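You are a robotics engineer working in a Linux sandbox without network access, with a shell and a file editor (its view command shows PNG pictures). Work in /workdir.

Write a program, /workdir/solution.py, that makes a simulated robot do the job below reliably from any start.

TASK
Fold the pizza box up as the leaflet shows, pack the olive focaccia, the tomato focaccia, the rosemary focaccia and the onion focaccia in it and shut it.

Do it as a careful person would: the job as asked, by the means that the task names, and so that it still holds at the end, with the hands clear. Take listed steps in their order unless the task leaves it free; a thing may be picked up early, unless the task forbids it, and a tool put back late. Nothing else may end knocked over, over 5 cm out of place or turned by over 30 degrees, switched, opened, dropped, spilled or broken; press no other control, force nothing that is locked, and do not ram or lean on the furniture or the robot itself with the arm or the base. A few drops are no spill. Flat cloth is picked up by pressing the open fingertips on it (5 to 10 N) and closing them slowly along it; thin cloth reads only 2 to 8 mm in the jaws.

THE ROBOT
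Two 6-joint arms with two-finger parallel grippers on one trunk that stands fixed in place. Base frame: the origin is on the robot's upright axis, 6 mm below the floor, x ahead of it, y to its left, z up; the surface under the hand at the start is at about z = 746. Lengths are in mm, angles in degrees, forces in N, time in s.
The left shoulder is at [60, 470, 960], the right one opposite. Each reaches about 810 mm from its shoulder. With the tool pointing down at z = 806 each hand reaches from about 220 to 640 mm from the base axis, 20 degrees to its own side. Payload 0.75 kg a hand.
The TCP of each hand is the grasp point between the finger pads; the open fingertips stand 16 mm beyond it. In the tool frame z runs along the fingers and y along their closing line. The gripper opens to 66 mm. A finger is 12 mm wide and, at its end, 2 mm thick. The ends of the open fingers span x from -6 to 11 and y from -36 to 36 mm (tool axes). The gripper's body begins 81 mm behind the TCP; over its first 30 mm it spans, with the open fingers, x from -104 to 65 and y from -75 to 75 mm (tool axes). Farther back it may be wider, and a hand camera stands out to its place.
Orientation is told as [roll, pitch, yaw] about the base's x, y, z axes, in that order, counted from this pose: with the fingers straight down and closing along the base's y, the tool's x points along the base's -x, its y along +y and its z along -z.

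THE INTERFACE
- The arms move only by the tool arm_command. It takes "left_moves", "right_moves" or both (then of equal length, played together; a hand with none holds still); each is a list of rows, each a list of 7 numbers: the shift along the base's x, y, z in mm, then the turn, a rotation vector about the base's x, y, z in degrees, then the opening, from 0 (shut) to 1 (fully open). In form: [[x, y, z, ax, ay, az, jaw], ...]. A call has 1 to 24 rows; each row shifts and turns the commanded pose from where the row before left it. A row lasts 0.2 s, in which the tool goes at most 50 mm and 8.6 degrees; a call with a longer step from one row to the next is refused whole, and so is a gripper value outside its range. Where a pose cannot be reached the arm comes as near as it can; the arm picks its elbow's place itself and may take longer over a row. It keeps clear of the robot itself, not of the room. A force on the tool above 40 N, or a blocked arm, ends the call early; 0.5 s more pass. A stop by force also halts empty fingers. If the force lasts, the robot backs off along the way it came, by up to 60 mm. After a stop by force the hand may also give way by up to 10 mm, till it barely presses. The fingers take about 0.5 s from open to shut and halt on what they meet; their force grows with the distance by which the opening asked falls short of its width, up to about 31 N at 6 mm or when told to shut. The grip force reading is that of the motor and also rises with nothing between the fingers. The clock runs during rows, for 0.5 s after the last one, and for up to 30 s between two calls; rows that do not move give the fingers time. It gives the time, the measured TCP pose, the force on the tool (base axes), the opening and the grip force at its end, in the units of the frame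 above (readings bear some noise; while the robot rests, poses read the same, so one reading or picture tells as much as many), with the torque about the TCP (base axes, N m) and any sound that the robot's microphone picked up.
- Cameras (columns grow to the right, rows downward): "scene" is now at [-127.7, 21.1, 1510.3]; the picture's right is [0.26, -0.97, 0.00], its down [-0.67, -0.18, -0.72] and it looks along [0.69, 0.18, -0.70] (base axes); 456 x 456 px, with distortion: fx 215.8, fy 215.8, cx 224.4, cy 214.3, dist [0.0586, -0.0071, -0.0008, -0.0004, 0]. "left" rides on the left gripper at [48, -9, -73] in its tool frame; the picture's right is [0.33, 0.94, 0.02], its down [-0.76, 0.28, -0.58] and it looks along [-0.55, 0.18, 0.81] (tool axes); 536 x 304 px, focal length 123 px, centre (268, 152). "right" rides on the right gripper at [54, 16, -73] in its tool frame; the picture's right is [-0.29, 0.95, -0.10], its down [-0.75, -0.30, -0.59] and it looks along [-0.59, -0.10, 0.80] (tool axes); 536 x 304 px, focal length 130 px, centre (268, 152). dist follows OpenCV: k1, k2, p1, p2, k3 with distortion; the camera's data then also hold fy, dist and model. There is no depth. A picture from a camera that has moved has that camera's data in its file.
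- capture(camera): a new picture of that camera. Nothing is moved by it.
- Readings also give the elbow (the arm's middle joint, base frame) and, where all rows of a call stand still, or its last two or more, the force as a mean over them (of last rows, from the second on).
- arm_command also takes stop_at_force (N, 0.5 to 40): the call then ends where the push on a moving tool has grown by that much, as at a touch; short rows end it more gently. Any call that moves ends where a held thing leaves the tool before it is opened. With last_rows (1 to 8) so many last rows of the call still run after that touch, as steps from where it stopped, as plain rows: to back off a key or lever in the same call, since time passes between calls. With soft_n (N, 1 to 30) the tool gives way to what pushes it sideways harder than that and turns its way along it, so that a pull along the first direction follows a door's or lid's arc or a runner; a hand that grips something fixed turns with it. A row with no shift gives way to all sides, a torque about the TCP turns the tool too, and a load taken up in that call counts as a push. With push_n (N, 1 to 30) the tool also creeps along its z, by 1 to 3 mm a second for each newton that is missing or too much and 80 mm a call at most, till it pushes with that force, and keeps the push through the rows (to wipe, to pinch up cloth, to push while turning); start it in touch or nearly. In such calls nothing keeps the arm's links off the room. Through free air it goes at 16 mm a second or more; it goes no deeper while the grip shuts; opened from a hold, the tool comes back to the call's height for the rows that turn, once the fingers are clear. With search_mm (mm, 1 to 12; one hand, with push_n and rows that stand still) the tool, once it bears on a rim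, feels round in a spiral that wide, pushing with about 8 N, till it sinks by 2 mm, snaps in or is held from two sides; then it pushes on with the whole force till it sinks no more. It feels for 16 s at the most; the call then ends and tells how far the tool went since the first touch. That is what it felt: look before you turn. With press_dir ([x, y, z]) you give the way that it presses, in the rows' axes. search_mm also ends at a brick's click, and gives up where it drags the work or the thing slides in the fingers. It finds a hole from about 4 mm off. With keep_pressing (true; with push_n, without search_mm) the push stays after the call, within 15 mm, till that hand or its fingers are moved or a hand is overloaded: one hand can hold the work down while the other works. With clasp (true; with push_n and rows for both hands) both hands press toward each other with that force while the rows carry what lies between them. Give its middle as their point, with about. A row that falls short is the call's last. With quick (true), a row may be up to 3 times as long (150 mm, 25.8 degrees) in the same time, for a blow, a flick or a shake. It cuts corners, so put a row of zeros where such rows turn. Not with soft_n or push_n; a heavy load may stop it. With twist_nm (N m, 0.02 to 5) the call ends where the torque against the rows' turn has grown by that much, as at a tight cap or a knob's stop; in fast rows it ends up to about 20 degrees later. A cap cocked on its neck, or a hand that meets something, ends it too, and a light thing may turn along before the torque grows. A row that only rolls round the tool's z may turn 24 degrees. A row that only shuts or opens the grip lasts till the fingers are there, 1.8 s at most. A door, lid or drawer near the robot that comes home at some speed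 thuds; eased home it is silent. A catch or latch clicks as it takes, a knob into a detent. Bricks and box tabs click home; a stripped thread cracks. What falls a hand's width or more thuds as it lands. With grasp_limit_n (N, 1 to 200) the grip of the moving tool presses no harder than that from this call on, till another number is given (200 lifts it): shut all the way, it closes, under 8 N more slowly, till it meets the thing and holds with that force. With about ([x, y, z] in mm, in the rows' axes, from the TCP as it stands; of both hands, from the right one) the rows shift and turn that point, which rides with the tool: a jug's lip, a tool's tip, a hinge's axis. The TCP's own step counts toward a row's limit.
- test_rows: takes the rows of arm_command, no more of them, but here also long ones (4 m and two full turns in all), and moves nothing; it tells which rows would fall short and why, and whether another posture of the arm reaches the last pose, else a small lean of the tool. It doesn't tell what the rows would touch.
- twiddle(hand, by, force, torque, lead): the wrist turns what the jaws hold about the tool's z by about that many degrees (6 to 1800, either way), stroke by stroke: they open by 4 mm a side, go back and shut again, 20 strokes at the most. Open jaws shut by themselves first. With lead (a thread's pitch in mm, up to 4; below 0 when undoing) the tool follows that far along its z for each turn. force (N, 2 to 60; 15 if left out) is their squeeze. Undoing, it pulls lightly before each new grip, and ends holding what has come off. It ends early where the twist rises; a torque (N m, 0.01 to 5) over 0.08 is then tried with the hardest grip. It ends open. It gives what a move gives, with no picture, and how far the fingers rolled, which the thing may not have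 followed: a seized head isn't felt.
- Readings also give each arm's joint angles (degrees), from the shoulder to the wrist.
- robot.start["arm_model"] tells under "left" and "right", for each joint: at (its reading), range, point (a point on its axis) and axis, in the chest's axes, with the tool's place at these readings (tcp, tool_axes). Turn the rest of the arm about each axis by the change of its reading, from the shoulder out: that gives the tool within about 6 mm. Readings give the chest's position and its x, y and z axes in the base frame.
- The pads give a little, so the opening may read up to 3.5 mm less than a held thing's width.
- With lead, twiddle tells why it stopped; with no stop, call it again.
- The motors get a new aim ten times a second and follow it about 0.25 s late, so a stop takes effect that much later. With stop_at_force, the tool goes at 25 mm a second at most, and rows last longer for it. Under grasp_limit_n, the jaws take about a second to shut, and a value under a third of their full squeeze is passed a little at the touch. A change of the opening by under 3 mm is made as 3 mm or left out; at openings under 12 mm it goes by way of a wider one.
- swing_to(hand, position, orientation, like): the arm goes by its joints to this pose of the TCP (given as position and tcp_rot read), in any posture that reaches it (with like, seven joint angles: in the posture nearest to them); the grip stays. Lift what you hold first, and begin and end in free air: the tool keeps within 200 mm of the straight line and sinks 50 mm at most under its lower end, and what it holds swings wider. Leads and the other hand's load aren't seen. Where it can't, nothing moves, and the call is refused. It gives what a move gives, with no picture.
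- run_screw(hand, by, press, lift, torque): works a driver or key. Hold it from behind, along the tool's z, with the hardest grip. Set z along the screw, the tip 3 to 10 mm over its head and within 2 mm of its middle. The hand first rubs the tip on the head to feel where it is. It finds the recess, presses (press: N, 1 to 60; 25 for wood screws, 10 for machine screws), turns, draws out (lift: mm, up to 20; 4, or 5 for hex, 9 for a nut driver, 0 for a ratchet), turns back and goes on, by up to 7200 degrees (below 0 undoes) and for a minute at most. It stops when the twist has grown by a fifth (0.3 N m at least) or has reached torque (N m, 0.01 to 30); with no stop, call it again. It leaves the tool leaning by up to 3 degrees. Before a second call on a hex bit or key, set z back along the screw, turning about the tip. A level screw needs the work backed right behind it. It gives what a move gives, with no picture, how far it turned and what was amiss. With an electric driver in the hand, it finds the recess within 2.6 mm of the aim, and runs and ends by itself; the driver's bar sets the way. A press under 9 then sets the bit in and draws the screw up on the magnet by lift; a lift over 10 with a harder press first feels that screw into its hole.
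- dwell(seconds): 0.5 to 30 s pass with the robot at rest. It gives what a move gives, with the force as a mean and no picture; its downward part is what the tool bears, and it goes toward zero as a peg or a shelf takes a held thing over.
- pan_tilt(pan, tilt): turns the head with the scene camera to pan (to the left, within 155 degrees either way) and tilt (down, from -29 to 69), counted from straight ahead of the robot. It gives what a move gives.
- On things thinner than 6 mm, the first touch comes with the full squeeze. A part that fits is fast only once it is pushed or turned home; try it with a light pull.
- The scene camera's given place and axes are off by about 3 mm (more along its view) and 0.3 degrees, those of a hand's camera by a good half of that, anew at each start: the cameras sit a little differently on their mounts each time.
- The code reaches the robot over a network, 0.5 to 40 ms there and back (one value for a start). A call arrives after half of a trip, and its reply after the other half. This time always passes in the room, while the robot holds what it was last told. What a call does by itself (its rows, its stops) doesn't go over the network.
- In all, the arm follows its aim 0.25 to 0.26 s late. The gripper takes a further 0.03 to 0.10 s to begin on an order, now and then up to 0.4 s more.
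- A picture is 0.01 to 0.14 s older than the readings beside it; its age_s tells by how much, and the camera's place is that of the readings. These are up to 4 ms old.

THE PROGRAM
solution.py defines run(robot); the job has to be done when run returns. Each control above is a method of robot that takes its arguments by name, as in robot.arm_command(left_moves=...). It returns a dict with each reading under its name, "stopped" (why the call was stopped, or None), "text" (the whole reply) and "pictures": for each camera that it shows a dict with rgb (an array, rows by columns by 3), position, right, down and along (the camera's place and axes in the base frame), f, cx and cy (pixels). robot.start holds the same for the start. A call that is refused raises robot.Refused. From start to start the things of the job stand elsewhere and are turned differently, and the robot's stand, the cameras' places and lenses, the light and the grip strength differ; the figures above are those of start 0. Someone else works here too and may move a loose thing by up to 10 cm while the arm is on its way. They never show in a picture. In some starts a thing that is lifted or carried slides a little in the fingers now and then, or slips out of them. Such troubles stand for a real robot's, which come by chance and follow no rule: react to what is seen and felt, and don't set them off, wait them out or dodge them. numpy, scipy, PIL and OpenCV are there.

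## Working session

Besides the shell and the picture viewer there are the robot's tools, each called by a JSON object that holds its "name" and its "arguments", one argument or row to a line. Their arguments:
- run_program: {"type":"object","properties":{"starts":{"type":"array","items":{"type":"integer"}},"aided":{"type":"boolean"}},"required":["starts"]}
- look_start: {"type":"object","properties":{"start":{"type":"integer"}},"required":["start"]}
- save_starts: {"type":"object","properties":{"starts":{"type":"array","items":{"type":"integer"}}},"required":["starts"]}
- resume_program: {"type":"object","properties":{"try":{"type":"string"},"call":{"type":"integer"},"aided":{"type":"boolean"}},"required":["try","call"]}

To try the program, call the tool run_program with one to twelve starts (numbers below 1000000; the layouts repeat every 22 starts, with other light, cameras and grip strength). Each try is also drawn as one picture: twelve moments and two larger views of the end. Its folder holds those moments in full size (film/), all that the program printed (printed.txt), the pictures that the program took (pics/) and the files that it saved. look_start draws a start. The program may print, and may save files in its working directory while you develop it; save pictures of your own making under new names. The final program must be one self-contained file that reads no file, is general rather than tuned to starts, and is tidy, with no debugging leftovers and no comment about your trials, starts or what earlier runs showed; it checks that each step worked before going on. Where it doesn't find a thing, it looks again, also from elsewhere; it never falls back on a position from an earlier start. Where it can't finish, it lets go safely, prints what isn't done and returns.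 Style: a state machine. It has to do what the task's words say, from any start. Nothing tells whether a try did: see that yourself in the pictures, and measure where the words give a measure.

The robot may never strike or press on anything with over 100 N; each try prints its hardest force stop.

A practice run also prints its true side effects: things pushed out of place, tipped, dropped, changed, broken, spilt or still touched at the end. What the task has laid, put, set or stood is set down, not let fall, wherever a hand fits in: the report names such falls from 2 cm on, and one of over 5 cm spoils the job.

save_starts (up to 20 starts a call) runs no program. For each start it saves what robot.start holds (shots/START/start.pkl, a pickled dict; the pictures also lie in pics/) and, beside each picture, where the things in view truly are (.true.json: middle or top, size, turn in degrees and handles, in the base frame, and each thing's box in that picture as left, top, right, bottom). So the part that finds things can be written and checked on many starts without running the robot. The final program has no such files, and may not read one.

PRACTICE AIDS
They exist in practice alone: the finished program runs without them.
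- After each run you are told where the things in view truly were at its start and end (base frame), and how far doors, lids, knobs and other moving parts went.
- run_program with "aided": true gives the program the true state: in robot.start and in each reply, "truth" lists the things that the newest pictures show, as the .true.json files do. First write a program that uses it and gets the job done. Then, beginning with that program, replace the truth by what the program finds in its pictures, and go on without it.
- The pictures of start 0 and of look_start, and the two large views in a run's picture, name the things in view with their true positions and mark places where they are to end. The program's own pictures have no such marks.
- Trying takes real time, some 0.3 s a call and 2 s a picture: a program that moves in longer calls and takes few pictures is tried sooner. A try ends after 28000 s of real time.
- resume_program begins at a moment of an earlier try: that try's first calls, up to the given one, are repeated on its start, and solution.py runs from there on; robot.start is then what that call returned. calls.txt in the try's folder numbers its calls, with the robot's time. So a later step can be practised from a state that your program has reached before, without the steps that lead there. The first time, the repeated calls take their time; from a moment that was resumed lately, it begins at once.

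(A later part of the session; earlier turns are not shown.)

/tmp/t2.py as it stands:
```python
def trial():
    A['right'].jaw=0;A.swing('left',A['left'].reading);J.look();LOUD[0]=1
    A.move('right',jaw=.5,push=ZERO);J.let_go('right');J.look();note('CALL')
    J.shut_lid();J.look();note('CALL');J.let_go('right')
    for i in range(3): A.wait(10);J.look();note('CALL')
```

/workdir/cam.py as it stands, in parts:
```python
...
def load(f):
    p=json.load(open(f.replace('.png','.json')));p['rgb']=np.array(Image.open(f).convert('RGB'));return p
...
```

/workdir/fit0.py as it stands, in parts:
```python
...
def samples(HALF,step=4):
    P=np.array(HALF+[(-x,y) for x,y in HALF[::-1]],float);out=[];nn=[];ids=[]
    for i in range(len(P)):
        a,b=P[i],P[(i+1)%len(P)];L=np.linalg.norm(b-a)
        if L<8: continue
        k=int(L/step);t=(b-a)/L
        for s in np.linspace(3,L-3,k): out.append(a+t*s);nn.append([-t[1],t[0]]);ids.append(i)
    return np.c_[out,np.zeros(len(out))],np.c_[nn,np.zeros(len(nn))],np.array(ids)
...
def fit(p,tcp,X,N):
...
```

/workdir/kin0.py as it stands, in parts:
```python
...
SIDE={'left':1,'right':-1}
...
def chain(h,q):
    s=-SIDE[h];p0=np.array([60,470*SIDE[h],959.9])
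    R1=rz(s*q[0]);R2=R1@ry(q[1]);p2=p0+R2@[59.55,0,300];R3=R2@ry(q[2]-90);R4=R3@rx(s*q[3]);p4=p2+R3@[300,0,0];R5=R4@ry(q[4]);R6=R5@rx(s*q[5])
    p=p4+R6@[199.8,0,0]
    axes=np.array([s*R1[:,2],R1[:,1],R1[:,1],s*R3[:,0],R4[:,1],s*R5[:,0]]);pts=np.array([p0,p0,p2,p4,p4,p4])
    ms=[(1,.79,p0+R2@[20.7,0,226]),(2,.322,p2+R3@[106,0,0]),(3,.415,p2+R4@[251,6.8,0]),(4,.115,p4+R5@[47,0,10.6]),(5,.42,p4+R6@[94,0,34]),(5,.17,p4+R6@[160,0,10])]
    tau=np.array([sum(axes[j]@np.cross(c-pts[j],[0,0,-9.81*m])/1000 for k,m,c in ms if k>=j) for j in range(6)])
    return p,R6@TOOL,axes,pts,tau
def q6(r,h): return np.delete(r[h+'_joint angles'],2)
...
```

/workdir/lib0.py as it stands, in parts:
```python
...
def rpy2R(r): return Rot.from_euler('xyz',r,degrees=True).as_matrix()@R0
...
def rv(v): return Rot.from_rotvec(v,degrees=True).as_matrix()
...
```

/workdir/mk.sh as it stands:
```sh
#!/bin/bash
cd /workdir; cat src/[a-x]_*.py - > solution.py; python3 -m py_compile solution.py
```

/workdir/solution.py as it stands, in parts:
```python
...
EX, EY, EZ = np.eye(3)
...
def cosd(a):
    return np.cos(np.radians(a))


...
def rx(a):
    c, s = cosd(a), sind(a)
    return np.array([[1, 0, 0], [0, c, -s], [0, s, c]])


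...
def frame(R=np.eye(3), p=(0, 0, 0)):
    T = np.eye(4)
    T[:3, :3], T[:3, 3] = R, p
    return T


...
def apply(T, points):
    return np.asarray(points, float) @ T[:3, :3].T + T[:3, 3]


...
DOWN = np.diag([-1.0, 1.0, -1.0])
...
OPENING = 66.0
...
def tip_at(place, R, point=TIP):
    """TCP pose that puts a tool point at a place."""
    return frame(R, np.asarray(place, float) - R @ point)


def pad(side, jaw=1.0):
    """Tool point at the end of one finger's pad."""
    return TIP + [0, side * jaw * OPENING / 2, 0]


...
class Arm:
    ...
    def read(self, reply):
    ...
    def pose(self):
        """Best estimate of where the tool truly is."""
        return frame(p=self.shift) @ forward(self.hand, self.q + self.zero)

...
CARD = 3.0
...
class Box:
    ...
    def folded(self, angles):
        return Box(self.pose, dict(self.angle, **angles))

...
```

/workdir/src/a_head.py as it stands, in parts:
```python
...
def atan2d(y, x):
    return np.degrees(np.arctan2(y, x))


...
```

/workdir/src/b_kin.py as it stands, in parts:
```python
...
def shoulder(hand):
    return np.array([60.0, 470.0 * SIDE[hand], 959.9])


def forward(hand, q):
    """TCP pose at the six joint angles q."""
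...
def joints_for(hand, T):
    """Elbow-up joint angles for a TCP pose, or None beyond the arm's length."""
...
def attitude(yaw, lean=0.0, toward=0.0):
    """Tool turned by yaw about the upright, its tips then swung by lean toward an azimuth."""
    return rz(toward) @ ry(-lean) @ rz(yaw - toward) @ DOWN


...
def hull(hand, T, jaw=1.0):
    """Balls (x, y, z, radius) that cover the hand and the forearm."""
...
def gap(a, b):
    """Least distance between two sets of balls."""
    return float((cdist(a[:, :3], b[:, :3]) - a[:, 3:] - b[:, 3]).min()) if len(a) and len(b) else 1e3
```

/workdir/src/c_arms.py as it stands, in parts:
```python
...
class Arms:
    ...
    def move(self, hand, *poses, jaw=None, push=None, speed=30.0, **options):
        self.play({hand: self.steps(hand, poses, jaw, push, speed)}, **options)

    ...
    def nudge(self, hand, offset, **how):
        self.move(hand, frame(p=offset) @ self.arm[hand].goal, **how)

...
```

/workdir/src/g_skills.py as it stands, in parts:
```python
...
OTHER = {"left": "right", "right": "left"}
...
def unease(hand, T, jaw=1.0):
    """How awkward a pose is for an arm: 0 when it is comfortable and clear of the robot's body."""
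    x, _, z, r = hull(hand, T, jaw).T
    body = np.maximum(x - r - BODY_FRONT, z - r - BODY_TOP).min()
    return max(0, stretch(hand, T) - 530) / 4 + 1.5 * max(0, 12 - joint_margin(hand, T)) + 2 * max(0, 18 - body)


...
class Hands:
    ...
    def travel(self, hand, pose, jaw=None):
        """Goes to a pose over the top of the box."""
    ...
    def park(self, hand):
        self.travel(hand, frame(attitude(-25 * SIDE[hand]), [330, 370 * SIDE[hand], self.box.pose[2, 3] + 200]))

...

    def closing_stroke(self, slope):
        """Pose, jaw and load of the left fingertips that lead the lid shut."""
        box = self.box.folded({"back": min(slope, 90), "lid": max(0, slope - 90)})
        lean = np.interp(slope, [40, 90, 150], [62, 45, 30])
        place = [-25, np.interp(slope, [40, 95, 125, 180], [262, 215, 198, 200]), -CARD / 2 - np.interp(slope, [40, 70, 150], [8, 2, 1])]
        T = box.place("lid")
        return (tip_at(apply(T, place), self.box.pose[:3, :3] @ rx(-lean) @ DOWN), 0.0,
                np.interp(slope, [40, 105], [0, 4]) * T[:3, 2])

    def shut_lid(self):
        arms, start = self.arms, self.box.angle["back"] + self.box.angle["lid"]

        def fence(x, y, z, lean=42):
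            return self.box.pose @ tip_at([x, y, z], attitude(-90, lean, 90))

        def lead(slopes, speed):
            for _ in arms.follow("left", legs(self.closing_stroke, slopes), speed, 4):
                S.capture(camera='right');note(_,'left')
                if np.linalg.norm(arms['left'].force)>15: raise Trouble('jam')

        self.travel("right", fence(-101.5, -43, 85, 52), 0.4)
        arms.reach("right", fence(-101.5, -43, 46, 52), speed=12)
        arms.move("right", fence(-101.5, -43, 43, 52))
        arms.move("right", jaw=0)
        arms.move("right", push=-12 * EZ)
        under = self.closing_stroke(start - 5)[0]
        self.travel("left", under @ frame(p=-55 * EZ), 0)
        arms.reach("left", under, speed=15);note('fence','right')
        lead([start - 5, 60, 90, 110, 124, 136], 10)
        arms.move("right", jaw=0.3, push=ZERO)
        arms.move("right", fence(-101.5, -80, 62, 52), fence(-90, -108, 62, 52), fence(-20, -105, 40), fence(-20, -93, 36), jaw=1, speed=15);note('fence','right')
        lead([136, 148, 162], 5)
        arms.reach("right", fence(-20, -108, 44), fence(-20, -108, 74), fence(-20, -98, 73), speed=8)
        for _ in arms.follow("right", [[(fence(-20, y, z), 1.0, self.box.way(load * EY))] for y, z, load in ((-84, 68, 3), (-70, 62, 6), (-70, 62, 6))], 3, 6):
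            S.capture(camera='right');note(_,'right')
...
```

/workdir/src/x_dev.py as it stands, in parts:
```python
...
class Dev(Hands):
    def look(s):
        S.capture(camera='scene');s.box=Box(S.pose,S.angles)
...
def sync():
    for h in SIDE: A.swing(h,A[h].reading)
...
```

```bash
cd /workdir && python3 - <<'E'
s=open('src/g_skills.py').read()
a=s.index('    def closing_stroke');b=s.index('    def shut_lid')
s=s[:a]+'''    def closing_stroke(self, slope):
        """Pose, jaw and load of the left hand, whose front finger leads the lid shut while the other backs the box."""
        box = self.box.folded({"back": min(slope, 90), "lid": max(0, slope - 90)})
        lean = np.interp(slope, [40, 90, 136, 162, 180], [62, 47, 45, 28, 20])
        along = np.interp(slope, [40, 95, 136], [132, 85, (OPENING * cosd(lean) - 1) / -cosd(max(slope, 136))])
        T = box.place("lid")
        place = apply(T, [-25, 129.7 + along, -CARD / 2 - np.interp(slope, [40, 70, 150], [8, 2, 1])])
        return (tip_at(place, self.box.pose[:3, :3] @ rx(-lean) @ DOWN, pad(-1)), 1.0,
                np.interp(slope, [40, 125], [0, 5]) * T[:3, 2])

'''+s[b:]
s=s.replace('self.travel("left", under @ frame(p=-55 * EZ), 0)','self.travel("left", under @ frame(p=-55 * EZ), 1)')
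open('src/g_skills.py','w').write(s)
E
sed -n '/^def trial/,$p' solution.py > /tmp/t2.py; (echo; cat /tmp/t2.py) | ./mk.sh
```

```text
(no output)
```

{"name": "resume_program", "arguments": {
  "try": "059_start20",
  "call": 359,
  "aided": true
}}

```text
start 20: the program ran to its end; ended at 697 s after 62 calls; force stops 0; side effects: none; picture: runs/065_start20/film.png
truly, at the start (base frame, mm): pizza box middle [388.0, 48.0, 737.0], turned -1.0 degrees; olive focaccia middle [294.0, -323.0, 758.0], turned -96.0 degrees; pizza box inside top [388.0, 49.0, 738.0], turned -1.0 degrees; tomato focaccia middle [346.0, -236.0, 758.0], turned -102.0 degrees; rosemary focaccia middle [368.0, -342.0, 758.0], turned 90.0 degrees; onion focaccia middle [452.0, -270.0, 758.0], turned -172.0 degrees; pizza box front wall middle [386.0, -58.0, 737.0], turned to -0.0 degrees (shut 90.0, open 0.0); pizza box wall top middle [385.0, -86.0, 737.0], turned to -0.0 degrees (shut 90.0, open 0.0); pizza box left side middle [262.0, 50.0, 737.0], turned to 0.0 degrees (shut 90.0, open 0.0); pizza box left front ear middle [260.0, -57.0, 737.0], turned to -0.0 degrees (shut 90.0, open 0.0); pizza box inner wall middle [385.0, -112.0, 737.0], turned to -0.0 degrees (shut 90.0, open 0.0); pizza box back wall middle [390.0, 153.0, 737.0], turned to -0.0 degrees (shut 90.0, open 0.0); pizza box right side middle [513.0, 45.0, 737.0], turned to 0.0 degrees (shut 90.0, open 0.0); pizza box right front ear middle [511.0, -62.0, 737.0], turned to -0.0 degrees (shut 90.0, open 0.0); serving board middle [365.0, -292.0, 742.0], turned -119.0 degrees; pizza box left back ear middle [264.0, 155.0, 737.0], turned to 0.0 degrees (shut 90.0, open 0.0)
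truly, at the end (base frame, mm): pizza box middle [389.0, 91.0, 737.0], turned 0.0 degrees; olive focaccia middle [294.0, -323.0, 758.0], turned -96.0 degrees; pizza box inside top [389.0, 93.0, 738.0], turned 0.0 degrees; tomato focaccia middle [346.0, -236.0, 758.0], turned -102.0 degrees; rosemary focaccia middle [368.0, -342.0, 758.0], turned 90.0 degrees; onion focaccia middle [452.0, -270.0, 758.0], turned -172.0 degrees; pizza box wall top middle [389.0, 13.0, 785.0], turned to 89.9 degrees (shut 90.0, open 0.0); pizza box front wall middle [389.0, 9.0, 761.0], turned to 89.4 degrees (shut 90.0, open 0.0); pizza box lid flap middle [389.0, 21.0, 763.0], turned to 86.5 degrees (shut 90.0, open 0.0); pizza box inner wall middle [389.0, 17.0, 761.0], turned to 89.3 degrees (shut 90.0, open 0.0); pizza box lid middle [389.0, 98.0, 784.0], turned to 93.2 degrees (shut 90.0, open 0.0); pizza box back wall middle [390.0, 174.0, 761.0], turned to 87.5 degrees (shut 90.0, open 0.0); pizza box left lid wing middle [295.0, 96.0, 766.0], turned to 99.5 degrees (shut 90.0, open 0.0); pizza box left side middle [288.0, 92.0, 761.0], turned to 89.5 degrees (shut 90.0, open 0.0); pizza box right back ear middle [464.0, 170.0, 761.0], turned to 89.4 degrees (shut 90.0, open 0.0); pizza box right lid wing middle [484.0, 95.0, 766.0], turned to 98.4 degrees (shut 90.0, open 0.0)
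truly, parts that move: pizza box front wall turns from 90 (shut) to 0 (open) degrees: -0 at the start, -0 to 89.5 on the way, 89.4 at the end; pizza box wall top turns from 90 (shut) to 0 (open) degrees: -0 at the start, -0 to 89.9 on the way, 89.9 at the end; pizza box left side turns from 90 (shut) to 0 (open) degrees: 0 at the start, 0 to 89.5 on the way, 89.5 at the end; pizza box left front ear turns from 90 (shut) to 0 (open) degrees: -0 at the start, -0 to -0 on the way, -0 at the end; pizza box inner wall turns from 90 (shut) to 0 (open) degrees: -0 at the start, -0 to 95.2 on the way, 89.3 at the end; pizza box back wall turns from 90 (shut) to 0 (open) degrees: -0 at the start, -0 to 90.5 on the way, 87.5 at the end; pizza box right side turns from 90 (shut) to 0 (open) degrees: 0 at the start, 0 to 89.5 on the way, 89.5 at the end; pizza box right front ear turns from 90 (shut) to 0 (open) degrees: -0 at the start, -0 to -0 on the way, -0 at the end
#6 CALL [387 92]y-1 back=33 fs=89 fw=98 flap=69 front=89 inner=94 nbe=89 ns=89 nw=100 top=86
#18 fence at[-102 -40 43] off[-0 3 0] F[-0 0 14] w2 [387 92]y-0
#20 [2 -1 -3] at[-26 185 114] off[-1 -1 3] F[0 1 -2] w66 [387 92]y-0 back=60 lid=2
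#22 [-0 2 1] at[-27 104 110] off[-2 -3 -3] F[-2 2 1] w66 [387 92]y-0 back=88 lid=6
#24 [-1 3 2] at[-25 81 96] off[-0 -0 -1] F[-2 4 2] w66 [387 92]y-0 back=90 lid=20 nbe=90
#26 [-1 3 2] at[-25 66 85] off[-0 -2 1] F[-1 3 4] w66 [387 92]y-0 fbe=90 lid=34
#28 [-1 3 2] at[-26 59 72] off[-1 -2 1] F[-2 2 4] w66 [387 92]y-0 lid=44
#30 fence at[-19 -96 35] off[1 -3 -1] F[-1 -5 1] w66 [390 87]y1 inner=89 lid=42 top=90
#32 [-0 1 -0] at[-27 54 64] off[-2 -3 1] F[-1 2 -0] w66 [389 87]y0 lid=54
#34 [-0 2 1] at[-27 53 53] off[-2 -1 -1] F[-2 2 3] w66 [389 87]y0 lid=69
#39 [1 1 -2] at[-23 -81 72] off[-3 3 4] F[-2 -6 2] w66 [388 90]y-1 flap=86 lid=72
#41 [-0 -2 -1] at[-22 -67 62] off[-2 3 0] F[-3 -7 1] w66 [388 90]y-1 back=90 flap=119
#43 [-1 -5 1] at[-21 -67 62] off[-1 3 0] F[-2 -6 1] w66 [388 90]y-1
#45 [0 -1 0] at[-25 55 46] off[0 2 -1] F[-4 6 8] w66 [391 92]y-1 flap=125 lid=79
#48 [-1 1 3] at[-25 53 40] off[-0 1 -3] F[-1 3 3] w66 [391 91]y-0 flap=92 lid=87
#50 [-1 1 4] at[-25 53 37] off[-0 2 -2] F[-2 2 2] w66 [391 91]y-0 back=88 flap=89 lid=91
#51 pressed at[-27 52 33] off[-2 1 -5] F[1 1 9] w66 [389 90]y-0 back=90 flap=87 lid=93
#55 CALL [389 91]y-0 back=88
#58 CALL [389 91]y-0
#60 CALL [389 91]y-0
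#62 CALL [389 91]y-0
```

View /workdir/runs/065_start20/film.png

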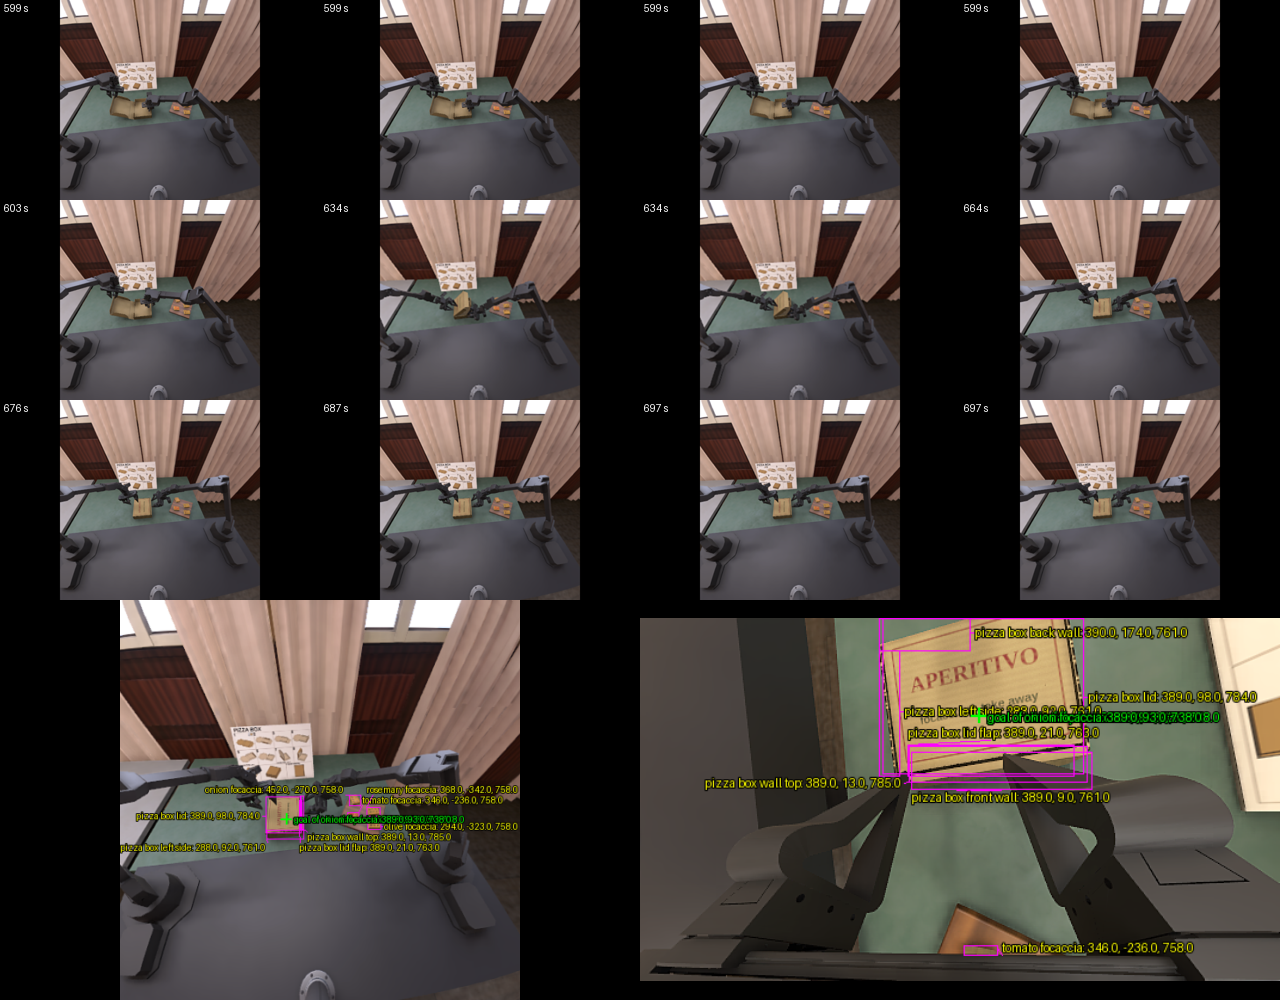

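```bash
cd /workdir && cp -r src src_065 && cat cam.py fit0.py cal0.py; cat shots/0/pics/*scene*.true.json | head -c 2500; ls shots/0 shots/0/pics
```

```text
import numpy as np, cv2, pickle, json, glob
def ray(p,uv):
    uv=np.asarray(uv,float).reshape(-1,2)
    K=np.array([[p['f'],0,p['cx']],[0,p.get('fy',p['f']),p['cy']],[0,0,1]])
    d=np.array(p.get('dist',np.zeros(5)),float)
    n=cv2.undistortPoints(uv.reshape(-1,1,2),K,d).reshape(-1,2)
    A=np.array([p['right'],p['down'],p['along']])
    return np.c_[n,np.ones(len(n))]@A
def hit(p,uv,z):
    r=ray(p,uv);o=np.array(p['position'])
    return o+r*((z-o[2])/r[:,2])[:,None]
def proj(p,X):
    X=np.asarray(X,float).reshape(-1,3)
    A=np.array([p['right'],p['down'],p['along']])
    c=(X-np.array(p['position']))@A.T
    x=c[:,0]/c[:,2];y=c[:,1]/c[:,2]
    k1,k2,p1,p2,k3=p.get('dist',np.zeros(5))
    r2=x*x+y*y;g=1+k1*r2+k2*r2*r2+k3*r2**3
    xd=x*g+2*p1*x*y+p2*(r2+2*x*x);yd=y*g+p1*(r2+2*y*y)+2*p2*x*y
    return np.c_[p['f']*xd+p['cx'],p.get('fy',p['f'])*yd+p['cy']]
def start(s): return pickle.load(open(f'/workdir/shots/{s}/start.pkl','rb'))
def truth(s):
    T={}
    for f in glob.glob(f'/workdir/shots/{s}/pics/*.true.json'):
        for t in json.load(open(f))['things']: T[t['name']]=t
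    return T
from PIL import Image
def load(f):
    p=json.load(open(f.replace('.png','.json')));p['rgb']=np.array(Image.open(f).convert('RGB'));return p
def tri(obs):
    A=np.zeros((3,3));b=np.zeros(3)
    for p,uv in obs:
        r=ray(p,uv)[0];r/=np.linalg.norm(r);M=np.eye(3)-np.outer(r,r);A+=M;b+=M@np.array(p['position'])
    return np.linalg.solve(A,b)
from cam import *
from lib0 import rpy2R,R2rpy,rv,Rot
from scipy.optimize import least_squares
from scipy.ndimage import map_coordinates,gaussian_filter
np.set_printoptions(precision=1,suppress=True,linewidth=200)
HALF=[(79,322.5),(95,282.5),(98,274),(135,264),(135,176),(124,156),(103,136),(103.5,132),(137,132),(147,122),(147,78),(149.8,78),(149.8,-78),(147,-78),(147,-127),(137,-137),(103.5,-137),(100,-136),(99,-182),(72,-182),(72,-185),(38,-185),(38,-182)]
def samples(HALF,step=4):
    P=np.array(HALF+[(-x,y) for x,y in HALF[::-1]],float);out=[];nn=[];ids=[]
    for i in range(len(P)):
        a,b=P[i],P[(i+1)%len(P)];L=np.linalg.norm(b-a)
        if L<8: continue
        k=int(L/step);t=(b-a)/L
        for s in np.linspace(3,L-3,k): out.append(a+t*s);nn.append([-t[1],t[0]]);ids.append(i)
    return np.c_[out,np.zeros(len(out))],np.c_[nn,np.zeros(len(nn))],np.array(ids)
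def moved(p,x,c):
    R=rv(x[3:]);q=dict(p);q['position']=c+R@(np.array(p['position'])-c)+x[:3]
    for k in('right','down','along'): q[k]=R@np.array(p[k])
    return q
def fit(p,tcp,X,N):
    im=p['rgb'].astype(float);F=gaussian_filter((im[...,0]-im[...,1])/(im[...,0]+im[...,1]+20),0.6);Rr=gaussian_filter(im[...,0],0.6);G=im[...,1]
    x=np.zeros(6)
    for w in (22,16,10,6,4,3,3):
        q=moved(p,x,tcp);uv=proj(q,X);tg=proj(q,X+np.cross([0,0,1],N)*.5)-uv;n=np.c_[-tg[:,1],tg[:,0]];n/=np.linalg.norm(n,axis=1)[:,None]
        n*=np.sign(((proj(q,X+N*.5)-uv)*n).sum(1))[:,None]
        ok=(uv[:,0]>3)&(uv[:,0]<im.shape[1]-4)&(uv[:,1]>3)&(uv[:,1]<im.shape[0]-4)&((X-q['position'])@q['along']>20)
        s=np.arange(-w-3,w+3.01,.25);pp=uv[:,None]+n[:,None]*s[None,:,None]
        g=lambda I:map_coordinates(I,[pp[...,1],pp[...,0]],order=1,mode='nearest')
        f=g(F);r=g(Rr);gg=g(G)
        d=(r[:,10:-14]-r[:,14:-10]);good=(f[:,2:-22]>0.02)&(f[:,22:-2]<-0.04)&(gg[:,22:-2]>50)
        d=d*good;j=d.argmax(1);ok&=d.max(1)>8
        tgt=uv+n*s[12:-12][j][:,None]
        if ok.sum()<20: return None
        res=lambda x:np.r_[((proj(moved(p,x,tcp),X[ok])-tgt[ok])*n[ok]).sum(1),x*0.02]
        sol=least_squares(res,x,loss='cauchy',f_scale=w/5);x=sol.x
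    return x,ok,tgt,np.median(abs(sol.fun))
if __name__=='__main__':
    L=pickle.load(open('runs/005_start20/log.pkl','rb'));c,y=pickle.load(open('true_poses.pkl','rb'))[20];c=c+[0,0,1.2];Rb=rv([0,0,np.degrees(y)])
    X,N,ids=samples(HALF);X=X@Rb.T+c;N=N@Rb.T
    U,V=np.meshgrid(np.arange(160,-160,-1/3),np.arange(335,-195,-1/3),indexing='ij');W=np.c_[U.ravel(),V.ravel(),0*U.ravel()]@Rb.T+c
    best=np.zeros(U.shape);mos=np.zeros(U.shape+(3,),np.uint8);E=[]
    for l in L:
        if l[0]!='cap' : continue
        h=l[1];p=l[2]['pictures'][h];tcp=np.array(l[3][h+'_position']) if h!='scene' else c
        r=fit(p,tcp,X,N)
        if r is None: continue
        x,ok,tgt,e=r;print(h,tcp,l[3].get(h+'_joint angles'),x,ok.sum(),round(e,2))
        if h=='scene': continue
        q=moved(p,x,tcp);Q=(hit(q,tgt[ok],c[2])-c)@Rb;dist=np.linalg.norm(X[ok]-q['position'],axis=1);E.append(Q[dist<260])
    E=np.vstack(E);im=np.full((170*4,530*4,3),255,np.uint8)
    for v in range(-190,340,10): cv2.line(im,((335-v)*4,0),((335-v)*4,680),(150,150,255) if v%50==0 else (225,225,225))
    for u in range(0,170,10): cv2.line(im,(0,(160-u)*4),(2120,(160-u)*4),(150,150,255) if u%50==0 else (225,225,225))
    cv2.polylines(im,[np.int32([((335-v)*4,(160-u)*4) for u,v in HALF])],False,(0,200,0))
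    for u,v,_ in E: cv2.circle(im,(int((335-v)*4),int((160-abs(u))*4)),1,(255,0,0) if u>0 else (0,0,0),-1)
    Image.fromarray(im).save('pics/m.png')
from fit0 import *
from kin0 import *
HALF=[(79.3,322.5),(95,282.5),(97,276),(135.5,262.5),(135.5,179),(127,161),(104.5,135.5),(103.5,132.2),(136.5,132.2),(147,114),(147,78),(149.8,78),(149.8,-78),(148.3,-78),(148.3,-118),(138.5,-137),(103,-137),(99.5,-137),(98,-181.7),(76,-181.7),(73,-184.8),(39,-184.8),(36,-181.7)]
L=pickle.load(open('runs/005_start20/log.pkl','rb'));c,y=pickle.load(open('true_poses.pkl','rb'))[20];c=c+[0,0,1.2];Rb=rv([0,0,np.degrees(y)])
X,N,ids=samples(HALF);X=X@Rb.T+c;N=N@Rb.T
np.set_printoptions(precision=2,suppress=True,linewidth=200)
for h in SIDE:
    D=[]
    for l in L:
        if l[0]!='cap' or l[1]!=h: continue
        p=l[2]['pictures'][h];tcp=np.array(l[3][h+'_position']);R=rpy2R(l[3][h+'_tcp_rot']);q=q6(l[3],h)
        x,ok,tgt,e=fit(p,tcp,X,N)
        pp,RR,ax,pts,tau=chain(h,q)
        J=np.r_[np.radians(np.cross(ax,pp-pts)).T,ax.T]
        if ok.sum()>110 and e<.35: D.append((x,J,tau,R,q))
        else: continue
        print(pp-tcp,Rot.from_matrix(RR@R.T).as_rotvec(degrees=True),'dq',np.linalg.solve(J,x),'tau',tau)
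    Wt=np.array([1,1,1,3,3,3])
    for name,f in dict(off=lambda x,J,t,R,q:J,sag=lambda x,J,t,R,q:np.c_[J,(J*t)[:,1:5]],back=lambda x,J,t,R,q:np.c_[J,(J*t)[:,1:5],(J*np.sign(t))[:,3:]],
      tool=lambda x,J,t,R,q:np.c_[J,(J*t)[:,1:5],(J*np.sign(t))[:,3:],np.kron(np.eye(2),R)[:,:5]],
      base=lambda x,J,t,R,q:np.c_[J,(J*t)[:,1:5],(J*np.sign(t))[:,3:],np.kron(np.eye(2),R)[:,:5],np.eye(6)[:,:3]]).items():
        A=np.vstack([f(*d)*Wt[:,None] for d in D]);b=np.hstack([d[0]*Wt for d in D]);s=np.linalg.solve(A.T@A+.05*np.eye(A.shape[1]),A.T@b)
        print(name,s,((A@s-b).reshape(-1,6)/Wt).std(0))
{"time_s": 0.0, "things": [{"name": "pizza box", "centre": [386.0, 265.0, 748.0], "size": [203.0, 163.0, 3.0], "yaw": -14.0, "tilt": 0, "foot_top_z": [746.0, 749.0], "box": [170, 230, 228, 280]}, {"name": "olive focaccia", "centre": [342.0, -114.0, 770.0], "size": [54.0, 41.0, 21.0], "yaw": -11.0, "tilt": 0, "foot_top_z": [759.0, 780.0], "box": [285, 272, 300, 289]}, {"name": "pizza box inside", "top": [387.0, 267.0, 749.0], "size": [176.0, 126.0], "yaw": -14.0}, {"name": "tomato focaccia", "centre": [394.0, -64.0, 770.0], "size": [54.0, 41.0, 21.0], "yaw": 48.0, "tilt": 0, "foot_top_z": [759.0, 780.0], "box": [272, 258, 289, 274]}, {"name": "rosemary focaccia", "centre": [465.0, -84.0, 770.0], "size": [54.0, 41.0, 21.0], "yaw": -84.0, "tilt": 0, "foot_top_z": [759.0, 780.0], "box": [279, 246, 294, 258]}, {"name": "onion focaccia", "centre": [404.0, -181.0, 770.0], "size": [54.0, 41.0, 21.0], "yaw": -129.0, "tilt": 0, "foot_top_z": [759.0, 780.0], "box": [302, 262, 322, 279]}, {"name": "pizza box front wall", "centre": [361.0, 163.0, 748.0], "moves": "turns", "axis": [-0.97, 0.24, 0.0], "pivot": [367.0, 186.0, 748.0], "now": -0.0, "shut_open": [90.0, 0.0], "box": [205, 243, 239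, 286]}, {"name": "pizza box wall top", "centre": [354.0, 136.0, 748.0], "moves": "turns", "axis": [-0.97, 0.24, 0.0], "pivot": [355.0, 139.0, 748.0], "now": -0.0, "shut_open": [90.0, 0.0], "box": [215, 248, 240, 285]}, {"name": "pizza box inner wall", "centre": [348.0, 110.0, 748.0], "handles": [[344.0, 95.0, 748.0]], "moves": "turns", "axis": [-0.97, 0.24, 0.0], "pivot": [354.0, 133.0, 748.0], "now": -0.0, "shut_open": [90.0, 0.0], "box": [217, 248, 250, 290]}, {"name": "pizza box left front ear", "centre": [239.0, 191.0, 748.0], "handles": [[243.0, 166.0, 748.0]], "moves": "turns", "axis": [-0.97, 0.24, 0.0], "pivot": [245.0, 219.0, 748.0], "now": -0.0, "shut_open": [90.0, 0.0], "box": [197, 280, 216, 295]}, {"name": "pizza box left side", "centre": [264.0, 295.0, 748.0], "moves": "turns", "axis": [0.24, 0.97, 0.0], "pivot": [288.0, 289.0, 748.0], "now": 0.0, "shut_open": [90.0, 0.0], "box": [164, 262, 203, 290]}, {"name": "pizza box right front ear", "centre": [483.0, 131.0, 748.0], "handles": [[473.0, 110.0, 748.0]], "moves": "turns", "axis": [-0.97, 0.24, 0.0], "pivot": [490.0, 159.0, 748.0], "now": -0.0, "shut_open": [90.0, 0.0], "box": [228, 236, 244, 248]}, {"name": "pizza box right side", "centre": [508.0, 235.0, 748.0], "moves": "turns", "axis": [-0.24, -0.97, 0.0], "pivotshots/0:
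pics
start.pkl

shots/0/pics:
000_left.json
000_left.png
000_left.true.json
000_right.json
000_right.png
000_right.true.json
000_scene.json
000_scene.png
000_scene.true.json
```

```bash
cd /workdir && cat kin0.py | head -40; ./mk.sh <<'E'

def trial():
    sync();J.look();rng=np.random.default_rng(int(J.box.pose[0,3]))
    z=J.box.pose[2,3]
    for h in SIDE: J.park(h)
    S.capture(camera='scene')
    for h in SIDE:
        other=hull(OTHER[h],A[OTHER[h]].goal);P=[]
        def ok(T):
            b=hull(h,T)
            return unease(h,T)<13 and (b[:,2]-b[:,3]).min()>z+42 and (b[:,0]+b[:,3]-.65*(b[:,2]-z)).max()<520 and gap(b,other)>35
        last=A[h].goal
        while len(P)<26:
            t=apply(J.box.pose,[rng.uniform(-130,130),rng.uniform(-170,300),0]);az=atan2d(*(t-shoulder(h))[1::-1])
            R=attitude(az+rng.uniform(-130,130),rng.uniform(0,62),az+rng.uniform(-80,80))
            T=tip_at(t,R)@frame(p=-rng.uniform(70,200)*EZ)
            if not ok(T): continue
            a,b=joints_for(h,last),joints_for(h,T)
            if np.abs(a-b).max()>110: continue
            way=[forward(h,q) for q in np.linspace(a,b,9)]
            if not all(ok(w) for w in way[1:]): continue
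            P.append(T);last=T
            A.move(h,*way);S.capture(camera=h)
        A.nudge(h,40*EZ) if unease(h,frame(p=40*EZ)@last)<16 else 0
        J.park(h)
E
```

```text
import numpy as np
from scipy.spatial.transform import Rotation as Rot
SIDE={'left':1,'right':-1}
def rx(a):c,s=np.cos(np.radians(a)),np.sin(np.radians(a));return np.array([[1,0,0],[0,c,-s],[0,s,c]])
def ry(a):c,s=np.cos(np.radians(a)),np.sin(np.radians(a));return np.array([[c,0,s],[0,1,0],[-s,0,c]])
def rz(a):c,s=np.cos(np.radians(a)),np.sin(np.radians(a));return np.array([[c,-s,0],[s,c,0],[0,0,1]])
TOOL=np.array([[0,0,1],[0,1,0],[-1,0,0.]])
def chain(h,q):
    s=-SIDE[h];p0=np.array([60,470*SIDE[h],959.9])
    R1=rz(s*q[0]);R2=R1@ry(q[1]);p2=p0+R2@[59.55,0,300];R3=R2@ry(q[2]-90);R4=R3@rx(s*q[3]);p4=p2+R3@[300,0,0];R5=R4@ry(q[4]);R6=R5@rx(s*q[5])
    p=p4+R6@[199.8,0,0]
    axes=np.array([s*R1[:,2],R1[:,1],R1[:,1],s*R3[:,0],R4[:,1],s*R5[:,0]]);pts=np.array([p0,p0,p2,p4,p4,p4])
    ms=[(1,.79,p0+R2@[20.7,0,226]),(2,.322,p2+R3@[106,0,0]),(3,.415,p2+R4@[251,6.8,0]),(4,.115,p4+R5@[47,0,10.6]),(5,.42,p4+R6@[94,0,34]),(5,.17,p4+R6@[160,0,10])]
    tau=np.array([sum(axes[j]@np.cross(c-pts[j],[0,0,-9.81*m])/1000 for k,m,c in ms if k>=j) for j in range(6)])
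    return p,R6@TOOL,axes,pts,tau
def q6(r,h): return np.delete(r[h+'_joint angles'],2)
LIM=np.array([[-175,175],[-104,70],[2,178],[-175,175],[-105,126],[-175,175]])
def ik(h,p,R):
    s=-SIDE[h];w=np.array(p)-199.8*R[:,2]-[60,470*SIDE[h],959.9]
    az=np.degrees(np.arctan2(w[1],w[0]));r=np.hypot(w[0],w[1]);d=np.hypot(r,w[2]);a=np.hypot(59.55,300);off=np.degrees(np.arctan2(59.55,300))
    if d>=a+300: return None
    q2=90-np.degrees(np.arctan2(w[2],r)+np.arccos((a*a+d*d-9e4)/(2*a*d)))-off
    q3=180-np.degrees(np.arccos((a*a+9e4-d*d)/(600*a)))+off
    M=(rz(az)@ry(q2+q3-90)).T@R@TOOL.T
    return np.array([s*az,q2,q3,s*np.degrees(np.arctan2(M[1,0],-M[2,0])),np.degrees(np.arccos(np.clip(M[0,0],-1,1))),s*np.degrees(np.arctan2(M[0,1],M[0,2]))])
```

{"name": "run_program", "arguments": {
  "starts": [20,5,16],
  "aided": true
}}

```text
start 20: the program ran to its end; ended at 245 s after 130 calls; force stops 0; side effects: none; picture: runs/066_start20/film.png
truly, at the start (base frame, mm): pizza box middle [388.0, 48.0, 737.0], turned -1.0 degrees; olive focaccia middle [294.0, -323.0, 758.0], turned -96.0 degrees; pizza box inside top [388.0, 49.0, 738.0], turned -1.0 degrees; tomato focaccia middle [346.0, -236.0, 758.0], turned -102.0 degrees; rosemary focaccia middle [368.0, -342.0, 758.0], turned 90.0 degrees; onion focaccia middle [452.0, -270.0, 758.0], turned -172.0 degrees; pizza box front wall middle [386.0, -58.0, 737.0], turned to -0.0 degrees (shut 90.0, open 0.0); pizza box wall top middle [385.0, -86.0, 737.0], turned to -0.0 degrees (shut 90.0, open 0.0); pizza box left side middle [262.0, 50.0, 737.0], turned to 0.0 degrees (shut 90.0, open 0.0); pizza box left front ear middle [260.0, -57.0, 737.0], turned to -0.0 degrees (shut 90.0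, open 0.0); pizza box inner wall middle [385.0, -112.0, 737.0], turned to -0.0 degrees (shut 90.0, open 0.0); pizza box back wall middle [390.0, 153.0, 737.0], turned to -0.0 degrees (shut 90.0, open 0.0); pizza box right side middle [513.0, 45.0, 737.0], turned to 0.0 degrees (shut 90.0, open 0.0); pizza box right front ear middle [511.0, -62.0, 737.0], turned to -0.0 degrees (shut 90.0, open 0.0); serving board middle [365.0, -292.0, 742.0], turned -119.0 degrees; pizza box left back ear middle [264.0, 155.0, 737.0], turned to 0.0 degrees (shut 90.0, open 0.0)
truly, at the end (base frame, mm): pizza box middle [388.0, 48.0, 737.0], turned -1.0 degrees; olive focaccia middle [294.0, -323.0, 758.0], turned -96.0 degrees; pizza box inside top [388.0, 49.0, 738.0], turned -1.0 degrees; tomato focaccia middle [346.0, -236.0, 758.0], turned -102.0 degrees; rosemary focaccia middle [368.0, -342.0, 758.0], turned 90.0 degrees; onion focaccia middle [452.0, -270.0, 758.0], turned -172.0 degrees; pizza box lid flap middle [394.0, 350.0, 737.0], turned to 0.0 degrees (shut 90.0, open 0.0); serving board middle [365.0, -292.0, 742.0], turned -119.0 degrees; pizza box left lid wing middle [276.0, 259.0, 737.0], turned to 0.0 degrees (shut 90.0, open 0.0); pizza box lid middle [392.0, 254.0, 737.0], turned to 0.0 degrees (shut 90.0, open 0.0); pizza box right lid wing middle [507.0, 255.0, 737.0], turned to 0.0 degrees (shut 90.0, open 0.0); pizza box back wall middle [390.0, 153.0, 737.0], turned to -0.0 degrees (shut 90.0, open 0.0); pizza box left back ear middle [264.0, 155.0, 737.0], turned to 0.0 degrees (shut 90.0, open 0.0); pizza box inner wall middle [385.0, -112.0, 737.0], turned to -0.0 degrees (shut 90.0, open 0.0); pizza box right back ear middle [515.0, 150.0, 737.0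], turned to 0.0 degrees (shut 90.0, open 0.0); pizza box wall top middle [385.0, -86.0, 737.0], turned to -0.0 degrees (shut 90.0, open 0.0)
truly, parts that move: pizza box front wall turns from 90 (shut) to 0 (open) degrees: -0 at the start, -0 to -0 on the way, -0 at the end; pizza box wall top turns from 90 (shut) to 0 (open) degrees: -0 at the start, -0 to -0 on the way, -0 at the end; pizza box left side turns from 90 (shut) to 0 (open) degrees: 0 at the start, 0 to 0 on the way, 0 at the end; pizza box left front ear turns from 90 (shut) to 0 (open) degrees: -0 at the start, -0 to -0 on the way, -0 at the end; pizza box inner wall turns from 90 (shut) to 0 (open) degrees: -0 at the start, -0 to -0 on the way, -0 at the end; pizza box back wall turns from 90 (shut) to 0 (open) degrees: -0 at the start, -0 to -0 on the way, -0 at the end; pizza box right side turns from 90 (shut) to 0 (open) degrees: 0 at the start, 0 to 0 on the way, 0 at the end; pizza box right front ear turns from 90 (shut) to 0 (open) degrees: -0 at the start, -0 to -0 on the way, -0 at the end

start 5: the program ran to its end; ended at 216 s after 124 calls; force stops 0; side effects: none; picture: runs/066_start5/film.png
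truly, at the start (base frame, mm): pizza box middle [437.0, 228.0, 746.0], turned 15.0 degrees; olive focaccia middle [386.0, -192.0, 766.0], turned -72.0 degrees; pizza box inside top [437.0, 230.0, 747.0], turned 15.0 degrees; tomato focaccia middle [499.0, -148.0, 766.0], turned 164.0 degrees; rosemary focaccia middle [416.0, -117.0, 766.0], turned 152.0 degrees; onion focaccia middle [472.0, -242.0, 766.0], turned 10.0 degrees; pizza box left side middle [316.0, 195.0, 746.0], turned to 0.0 degrees (shut 90.0, open 0.0); pizza box left front ear middle [344.0, 91.0, 746.0], turned to -0.0 degrees (shut 90.0, open 0.0); pizza box front wall middle [465.0, 126.0, 746.0], turned to -0.0 degrees (shut 90.0, open 0.0); pizza box left back ear middle [288.0, 296.0, 746.0], turned to 0.0 degrees (shut 90.0, open 0.0); pizza box back wall middle [409.0, 330.0, 746.0], turned to -0.0 degrees (shut 90.0, open 0.0); pizza box wall top middle [472.0, 100.0, 746.0], turned to -0.0 degrees (shut 90.0, open 0.0); pizza box inner wall middle [479.0, 74.0, 746.0], turned to -0.0 degrees (shut 90.0, open 0.0); pizza box right side middle [558.0, 261.0, 746.0], turned to 0.0 degrees (shut 90.0, open 0.0); pizza box right front ear middle [587.0, 158.0, 746.0], turned to -0.0 degrees (shut 90.0, open 0.0); pizza box left lid wing middle [270.0, 399.0, 746.0], turned to 0.0 degrees (shut 90.0, open 0.0)
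truly, at the end (base frame, mm): pizza box middle [437.0, 228.0, 746.0], turned 15.0 degrees; olive focaccia middle [386.0, -192.0, 766.0], turned -72.0 degrees; pizza box inside top [437.0, 230.0, 747.0], turned 15.0 degrees; tomato focaccia middle [499.0, -148.0, 766.0], turned 164.0 degrees; rosemary focaccia middle [416.0, -117.0, 766.0], turned 152.0 degrees; onion focaccia middle [472.0, -242.0, 766.0], turned 10.0 degrees; pizza box left lid wing middle [270.0, 399.0, 746.0], turned to 0.0 degrees (shut 90.0, open 0.0); pizza box lid middle [383.0, 427.0, 746.0], turned to 0.0 degrees (shut 90.0, open 0.0); pizza box left back ear middle [288.0, 296.0, 746.0], turned to 0.0 degrees (shut 90.0, open 0.0); pizza box back wall middle [409.0, 330.0, 746.0], turned to -0.0 degrees (shut 90.0, open 0.0); pizza box lid flap middle [357.0, 520.0, 746.0], turned to 0.0 degrees (shut 90.0, open 0.0); pizza box left side middle [316.0, 195.0, 746.0], turned to 0.0 degrees (shut 90.0, open 0.0); pizza box right lid wing middle [493.0, 460.0, 746.0], turned to 0.0 degrees (shut 90.0, open 0.0); pizza box right back ear middle [530.0, 363.0, 746.0], turned to 0.0 degrees (shut 90.0, open 0.0); serving board middle [444.0, -171.0, 750.0], turned -125.0 degrees; pizza box right side middle [558.0, 261.0, 746.0], turned to 0.0 degrees (shut 90.0, open 0.0)
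truly, parts that move: pizza box left side turns from 90 (shut) to 0 (open) degrees: 0 at the start, 0 to 0 on the way, 0 at the end; pizza box left front ear turns from 90 (shut) to 0 (open) degrees: -0 at the start, -0 to -0 on the way, -0 at the end; pizza box front wall turns from 90 (shut) to 0 (open) degrees: -0 at the start, -0 to -0 on the way, -0 at the end; pizza box left back ear turns from 90 (shut) to 0 (open) degrees: 0 at the start, 0 to 0 on the way, 0 at the end; pizza box back wall turns from 90 (shut) to 0 (open) degrees: -0 at the start, -0 to -0 on the way, -0 at the end; pizza box wall top turns from 90 (shut) to 0 (open) degrees: -0 at the start, -0 to -0 on the way, -0 at the end; pizza box inner wall turns from 90 (shut) to 0 (open) degrees: -0 at the start, -0 to -0 on the way, -0 at the end; pizza box right side turns from 90 (shut) to 0 (open) degrees: 0 at the start, 0 to 0 on the way, 0 at the end

start 16: the program ran to its end; ended at 232 s after 126 calls; force stops 0; side effects: none; picture: runs/066_start16/film.png
truly, at the start (base frame, mm): pizza box middle [402.0, 67.0, 750.0], turned 5.0 degrees; olive focaccia middle [311.0, -193.0, 771.0], turned 98.0 degrees; pizza box inside top [402.0, 69.0, 752.0], turned 5.0 degrees; tomato focaccia middle [286.0, -312.0, 771.0], turned 86.0 degrees; rosemary focaccia middle [375.0, -297.0, 771.0], turned -17.0 degrees; onion focaccia middle [391.0, -230.0, 771.0], turned 49.0 degrees; pizza box front wall middle [411.0, -38.0, 750.0], turned to -0.0 degrees (shut 90.0, open 0.0); pizza box left side middle [277.0, 57.0, 750.0], turned to 0.0 degrees (shut 90.0, open 0.0); pizza box left front ear middle [286.0, -50.0, 750.0], turned to -0.0 degrees (shut 90.0, open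 0.0); pizza box wall top middle [413.0, -65.0, 750.0], turned to -0.0 degrees (shut 90.0, open 0.0); pizza box inner wall middle [416.0, -92.0, 750.0], turned to -0.0 degrees (shut 90.0, open 0.0); pizza box back wall middle [393.0, 173.0, 750.0], turned to -0.0 degrees (shut 90.0, open 0.0); pizza box left back ear middle [268.0, 161.0, 750.0], turned to 0.0 degrees (shut 90.0, open 0.0); pizza box right side middle [527.0, 78.0, 750.0], turned to 0.0 degrees (shut 90.0, open 0.0); pizza box right front ear middle [536.0, -29.0, 750.0], turned to -0.0 degrees (shut 90.0, open 0.0); serving board middle [341.0, -256.0, 755.0], turned -9.0 degrees
truly, at the end (base frame, mm): pizza box middle [402.0, 67.0, 750.0], turned 5.0 degrees; olive focaccia middle [311.0, -193.0, 771.0], turned 98.0 degrees; pizza box inside top [402.0, 69.0, 752.0], turned 5.0 degrees; tomato focaccia middle [286.0, -312.0, 771.0], turned 86.0 degrees; rosemary focaccia middle [375.0, -297.0, 771.0], turned -17.0 degrees; onion focaccia middle [391.0, -230.0, 771.0], turned 49.0 degrees; pizza box lid flap middle [376.0, 369.0, 750.0], turned to 0.0 degrees (shut 90.0, open 0.0); serving board middle [341.0, -256.0, 755.0], turned -9.0 degrees; pizza box lid middle [384.0, 273.0, 750.0], turned to 0.0 degrees (shut 90.0, open 0.0); pizza box left lid wing middle [269.0, 266.0, 750.0], turned to 0.0 degrees (shut 90.0, open 0.0); pizza box right lid wing middle [499.0, 286.0, 750.0], turned to 0.0 degrees (shut 90.0, open 0.0); pizza box back wall middle [393.0, 173.0, 750.0], turned to -0.0 degrees (shut 90.0, open 0.0); pizza box left back ear middle [268.0, 161.0, 750.0], turned to 0.0 degrees (shut 90.0, open 0.0); pizza box right back ear middle [518.0, 183.0, 750.0], turned to 0.0 degrees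 (shut 90.0, open 0.0); pizza box inner wall middle [416.0, -92.0, 750.0], turned to -0.0 degrees (shut 90.0, open 0.0); pizza box left side middle [277.0, 57.0, 750.0], turned to 0.0 degrees (shut 90.0, open 0.0)
truly, parts that move: pizza box front wall turns from 90 (shut) to 0 (open) degrees: -0 at the start, -0 to -0 on the way, -0 at the end; pizza box left side turns from 90 (shut) to 0 (open) degrees: 0 at the start, 0 to 0 on the way, 0 at the end; pizza box left front ear turns from 90 (shut) to 0 (open) degrees: -0 at the start, -0 to -0 on the way, -0 at the end; pizza box wall top turns from 90 (shut) to 0 (open) degrees: -0 at the start, -0 to -0 on the way, -0 at the end; pizza box inner wall turns from 90 (shut) to 0 (open) degrees: -0 at the start, -0 to -0 on the way, -0 at the end; pizza box back wall turns from 90 (shut) to 0 (open) degrees: -0 at the start, -0 to -0 on the way, -0 at the end; pizza box left back ear turns from 90 (shut) to 0 (open) degrees: 0 at the start, 0 to 0 on the way, 0 at the end; pizza box right side turns from 90 (shut) to 0 (open) degrees: 0 at the start, 0 to 0 on the way, 0 at the end
```

```bash
cd /workdir && nproc && cat > cal1.py <<'E'
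from fit0 import *
from kin0 import *
HALF=[(79.3,322.5),(95,282.5),(97,276),(135.5,262.5),(135.5,179),(127,161),(104.5,135.5),(103.5,132.2),(136.5,132.2),(147,114),(147,78),(149.8,78),(149.8,-78),(148.3,-78),(148.3,-118),(138.5,-137),(103,-137),(99.5,-137),(98,-181.7),(76,-181.7),(73,-184.8),(39,-184.8),(36,-181.7)]
out={}
for s in(20,5,16):
    L=pickle.load(open(f'runs/066_start{s}/log.pkl','rb'));c,y=pickle.load(open('true_poses.pkl','rb'))[s];c=c+[0,0,1.2];Rb=rv([0,0,np.degrees(y)])
    X,N,ids=samples(HALF);X=X@Rb.T+c;N=N@Rb.T
    for h in SIDE:
        D=[]
        for l in L:
            if l[0]!='capture' or l[1]['camera']!=h: continue
            p=l[2]['pictures'][h];tcp=np.array(l[3][h+'_position']);R=rpy2R(l[3][h+'_tcp_rot']);q=q6(l[3],h)
            Xs=X-np.outer(((np.array(p['position'])-X)*N).sum(1)>0,[0,0,1.5])
            r=fit(p,tcp,Xs,N)
            if r is None: continue
            x,ok,tgt,e=r
            pp,RR,ax,pts,tau=chain(h,q)
            J=np.r_[np.radians(np.cross(ax,pp-pts)).T,ax.T]
            if ok.sum()>100 and e<.4: D.append((x,J,tau,R,q))
        out[s,h]=D;print(s,h,len(D))
pickle.dump(out,open('/tmp/cal.pkl','wb'))
E
python3 cal1.py; cat > cal2.py <<'E'
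import pickle,numpy as np
np.set_printoptions(precision=2,suppress=True,linewidth=200)
out=pickle.load(open('/tmp/cal.pkl','rb'));Wt=np.array([1,1,1,3,3,3])
for k,D in out.items():
    print(k)
    for name,f in dict(off=lambda x,J,t,R,q:J,sag=lambda x,J,t,R,q:np.c_[J,(J*t)[:,1:5]],back=lambda x,J,t,R,q:np.c_[J,(J*t)[:,1:5],(J*np.sign(t))[:,3:]],
      tool=lambda x,J,t,R,q:np.c_[J,(J*t)[:,1:5],(J*np.sign(t))[:,3:],np.kron(np.eye(2),R)[:,:5],np.eye(6)[:,:3]]).items():
        A=np.vstack([f(*d)*Wt[:,None] for d in D]);b=np.hstack([d[0]*Wt for d in D]);w=np.ones(len(b))
        for _ in range(6):
            s=np.linalg.solve(A.T@(A*w[:,None])+.2*np.eye(A.shape[1]),A.T@(b*w));r=(A@s-b).reshape(-1,6);w=np.repeat(1/(1+(r**2).mean(1)/2),6)
        print(' ',name,s,1.48*np.median(abs(r/Wt),0))
E
python3 cal2.py
```

```text
2
20 left 26
20 right 26
5 left 0
5 right 25
16 left 26
16 right 26
(20, 'left')
  off [ 0.47  1.   -0.89 -3.01  1.23  0.02] [1.5  2.61 1.77 0.34 0.57 0.35]
  sag [ 0.46  1.61 -1.   -2.95  1.28 -0.02 -0.08  0.01 -0.48  0.08] [1.62 2.77 1.57 0.48 0.58 0.3 ]
  back [ 0.46  1.62 -0.99 -2.95  1.25 -0.02 -0.09  0.02  0.52  0.16 -0.24 -0.02 -0.03] [1.52 2.54 1.54 0.5  0.59 0.29]
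  tool [ 0.97  0.42 -0.21 -2.89  1.12  0.43 -0.02  0.04  0.56  0.1  -0.22 -0.03 -0.04 -0.79  0.44  0.01 -0.2   0.07  5.15  0.29 -1.72] [1.38 2.22 1.34 0.37 0.45 0.3 ]
(20, 'right')
  off [ 0.24 -0.65  0.77  0.38 -1.63 -4.23] [3.14 3.3  1.75 0.45 0.36 0.32]
  sag [ 0.24 -1.31  0.83  0.38 -1.69 -4.23  0.08 -0.01  0.1   0.64] [3.15 3.3  1.31 0.36 0.32 0.29]
  back [ 0.24 -1.29  0.8   0.38 -1.69 -4.23  0.08 -0.    0.33  0.61 -0.08  0.01  0.05] [3.19 3.19 1.31 0.37 0.3  0.32]
  tool [-0.11  0.02 -0.2   0.38 -1.48 -4.52  0.02  0.06 -0.06  0.11  0.02 -0.02  0.01 -0.9  -2.   -2.22  0.01  0.09 -4.82  0.02  1.31] [1.46 1.02 1.27 0.25 0.22 0.3 ]
(5, 'left')Traceback (most recent call last):
  File "/workdir/cal2.py", line 8, in <module>
    A=np.vstack([f(*d)*Wt[:,None] for d in D]);b=np.hstack([d[0]*Wt for d in D]);w=np.ones(len(b))
    return _nx.concatenate(arrs, 0, dtype=dtype, casting=casting)
           ~~~~~~~~~~~~~~~^^^^^^^^^^^^^^^^^^^^^^^^^^^^^^^^^^^^^^^
ValueError: need at least one array to concatenate
```

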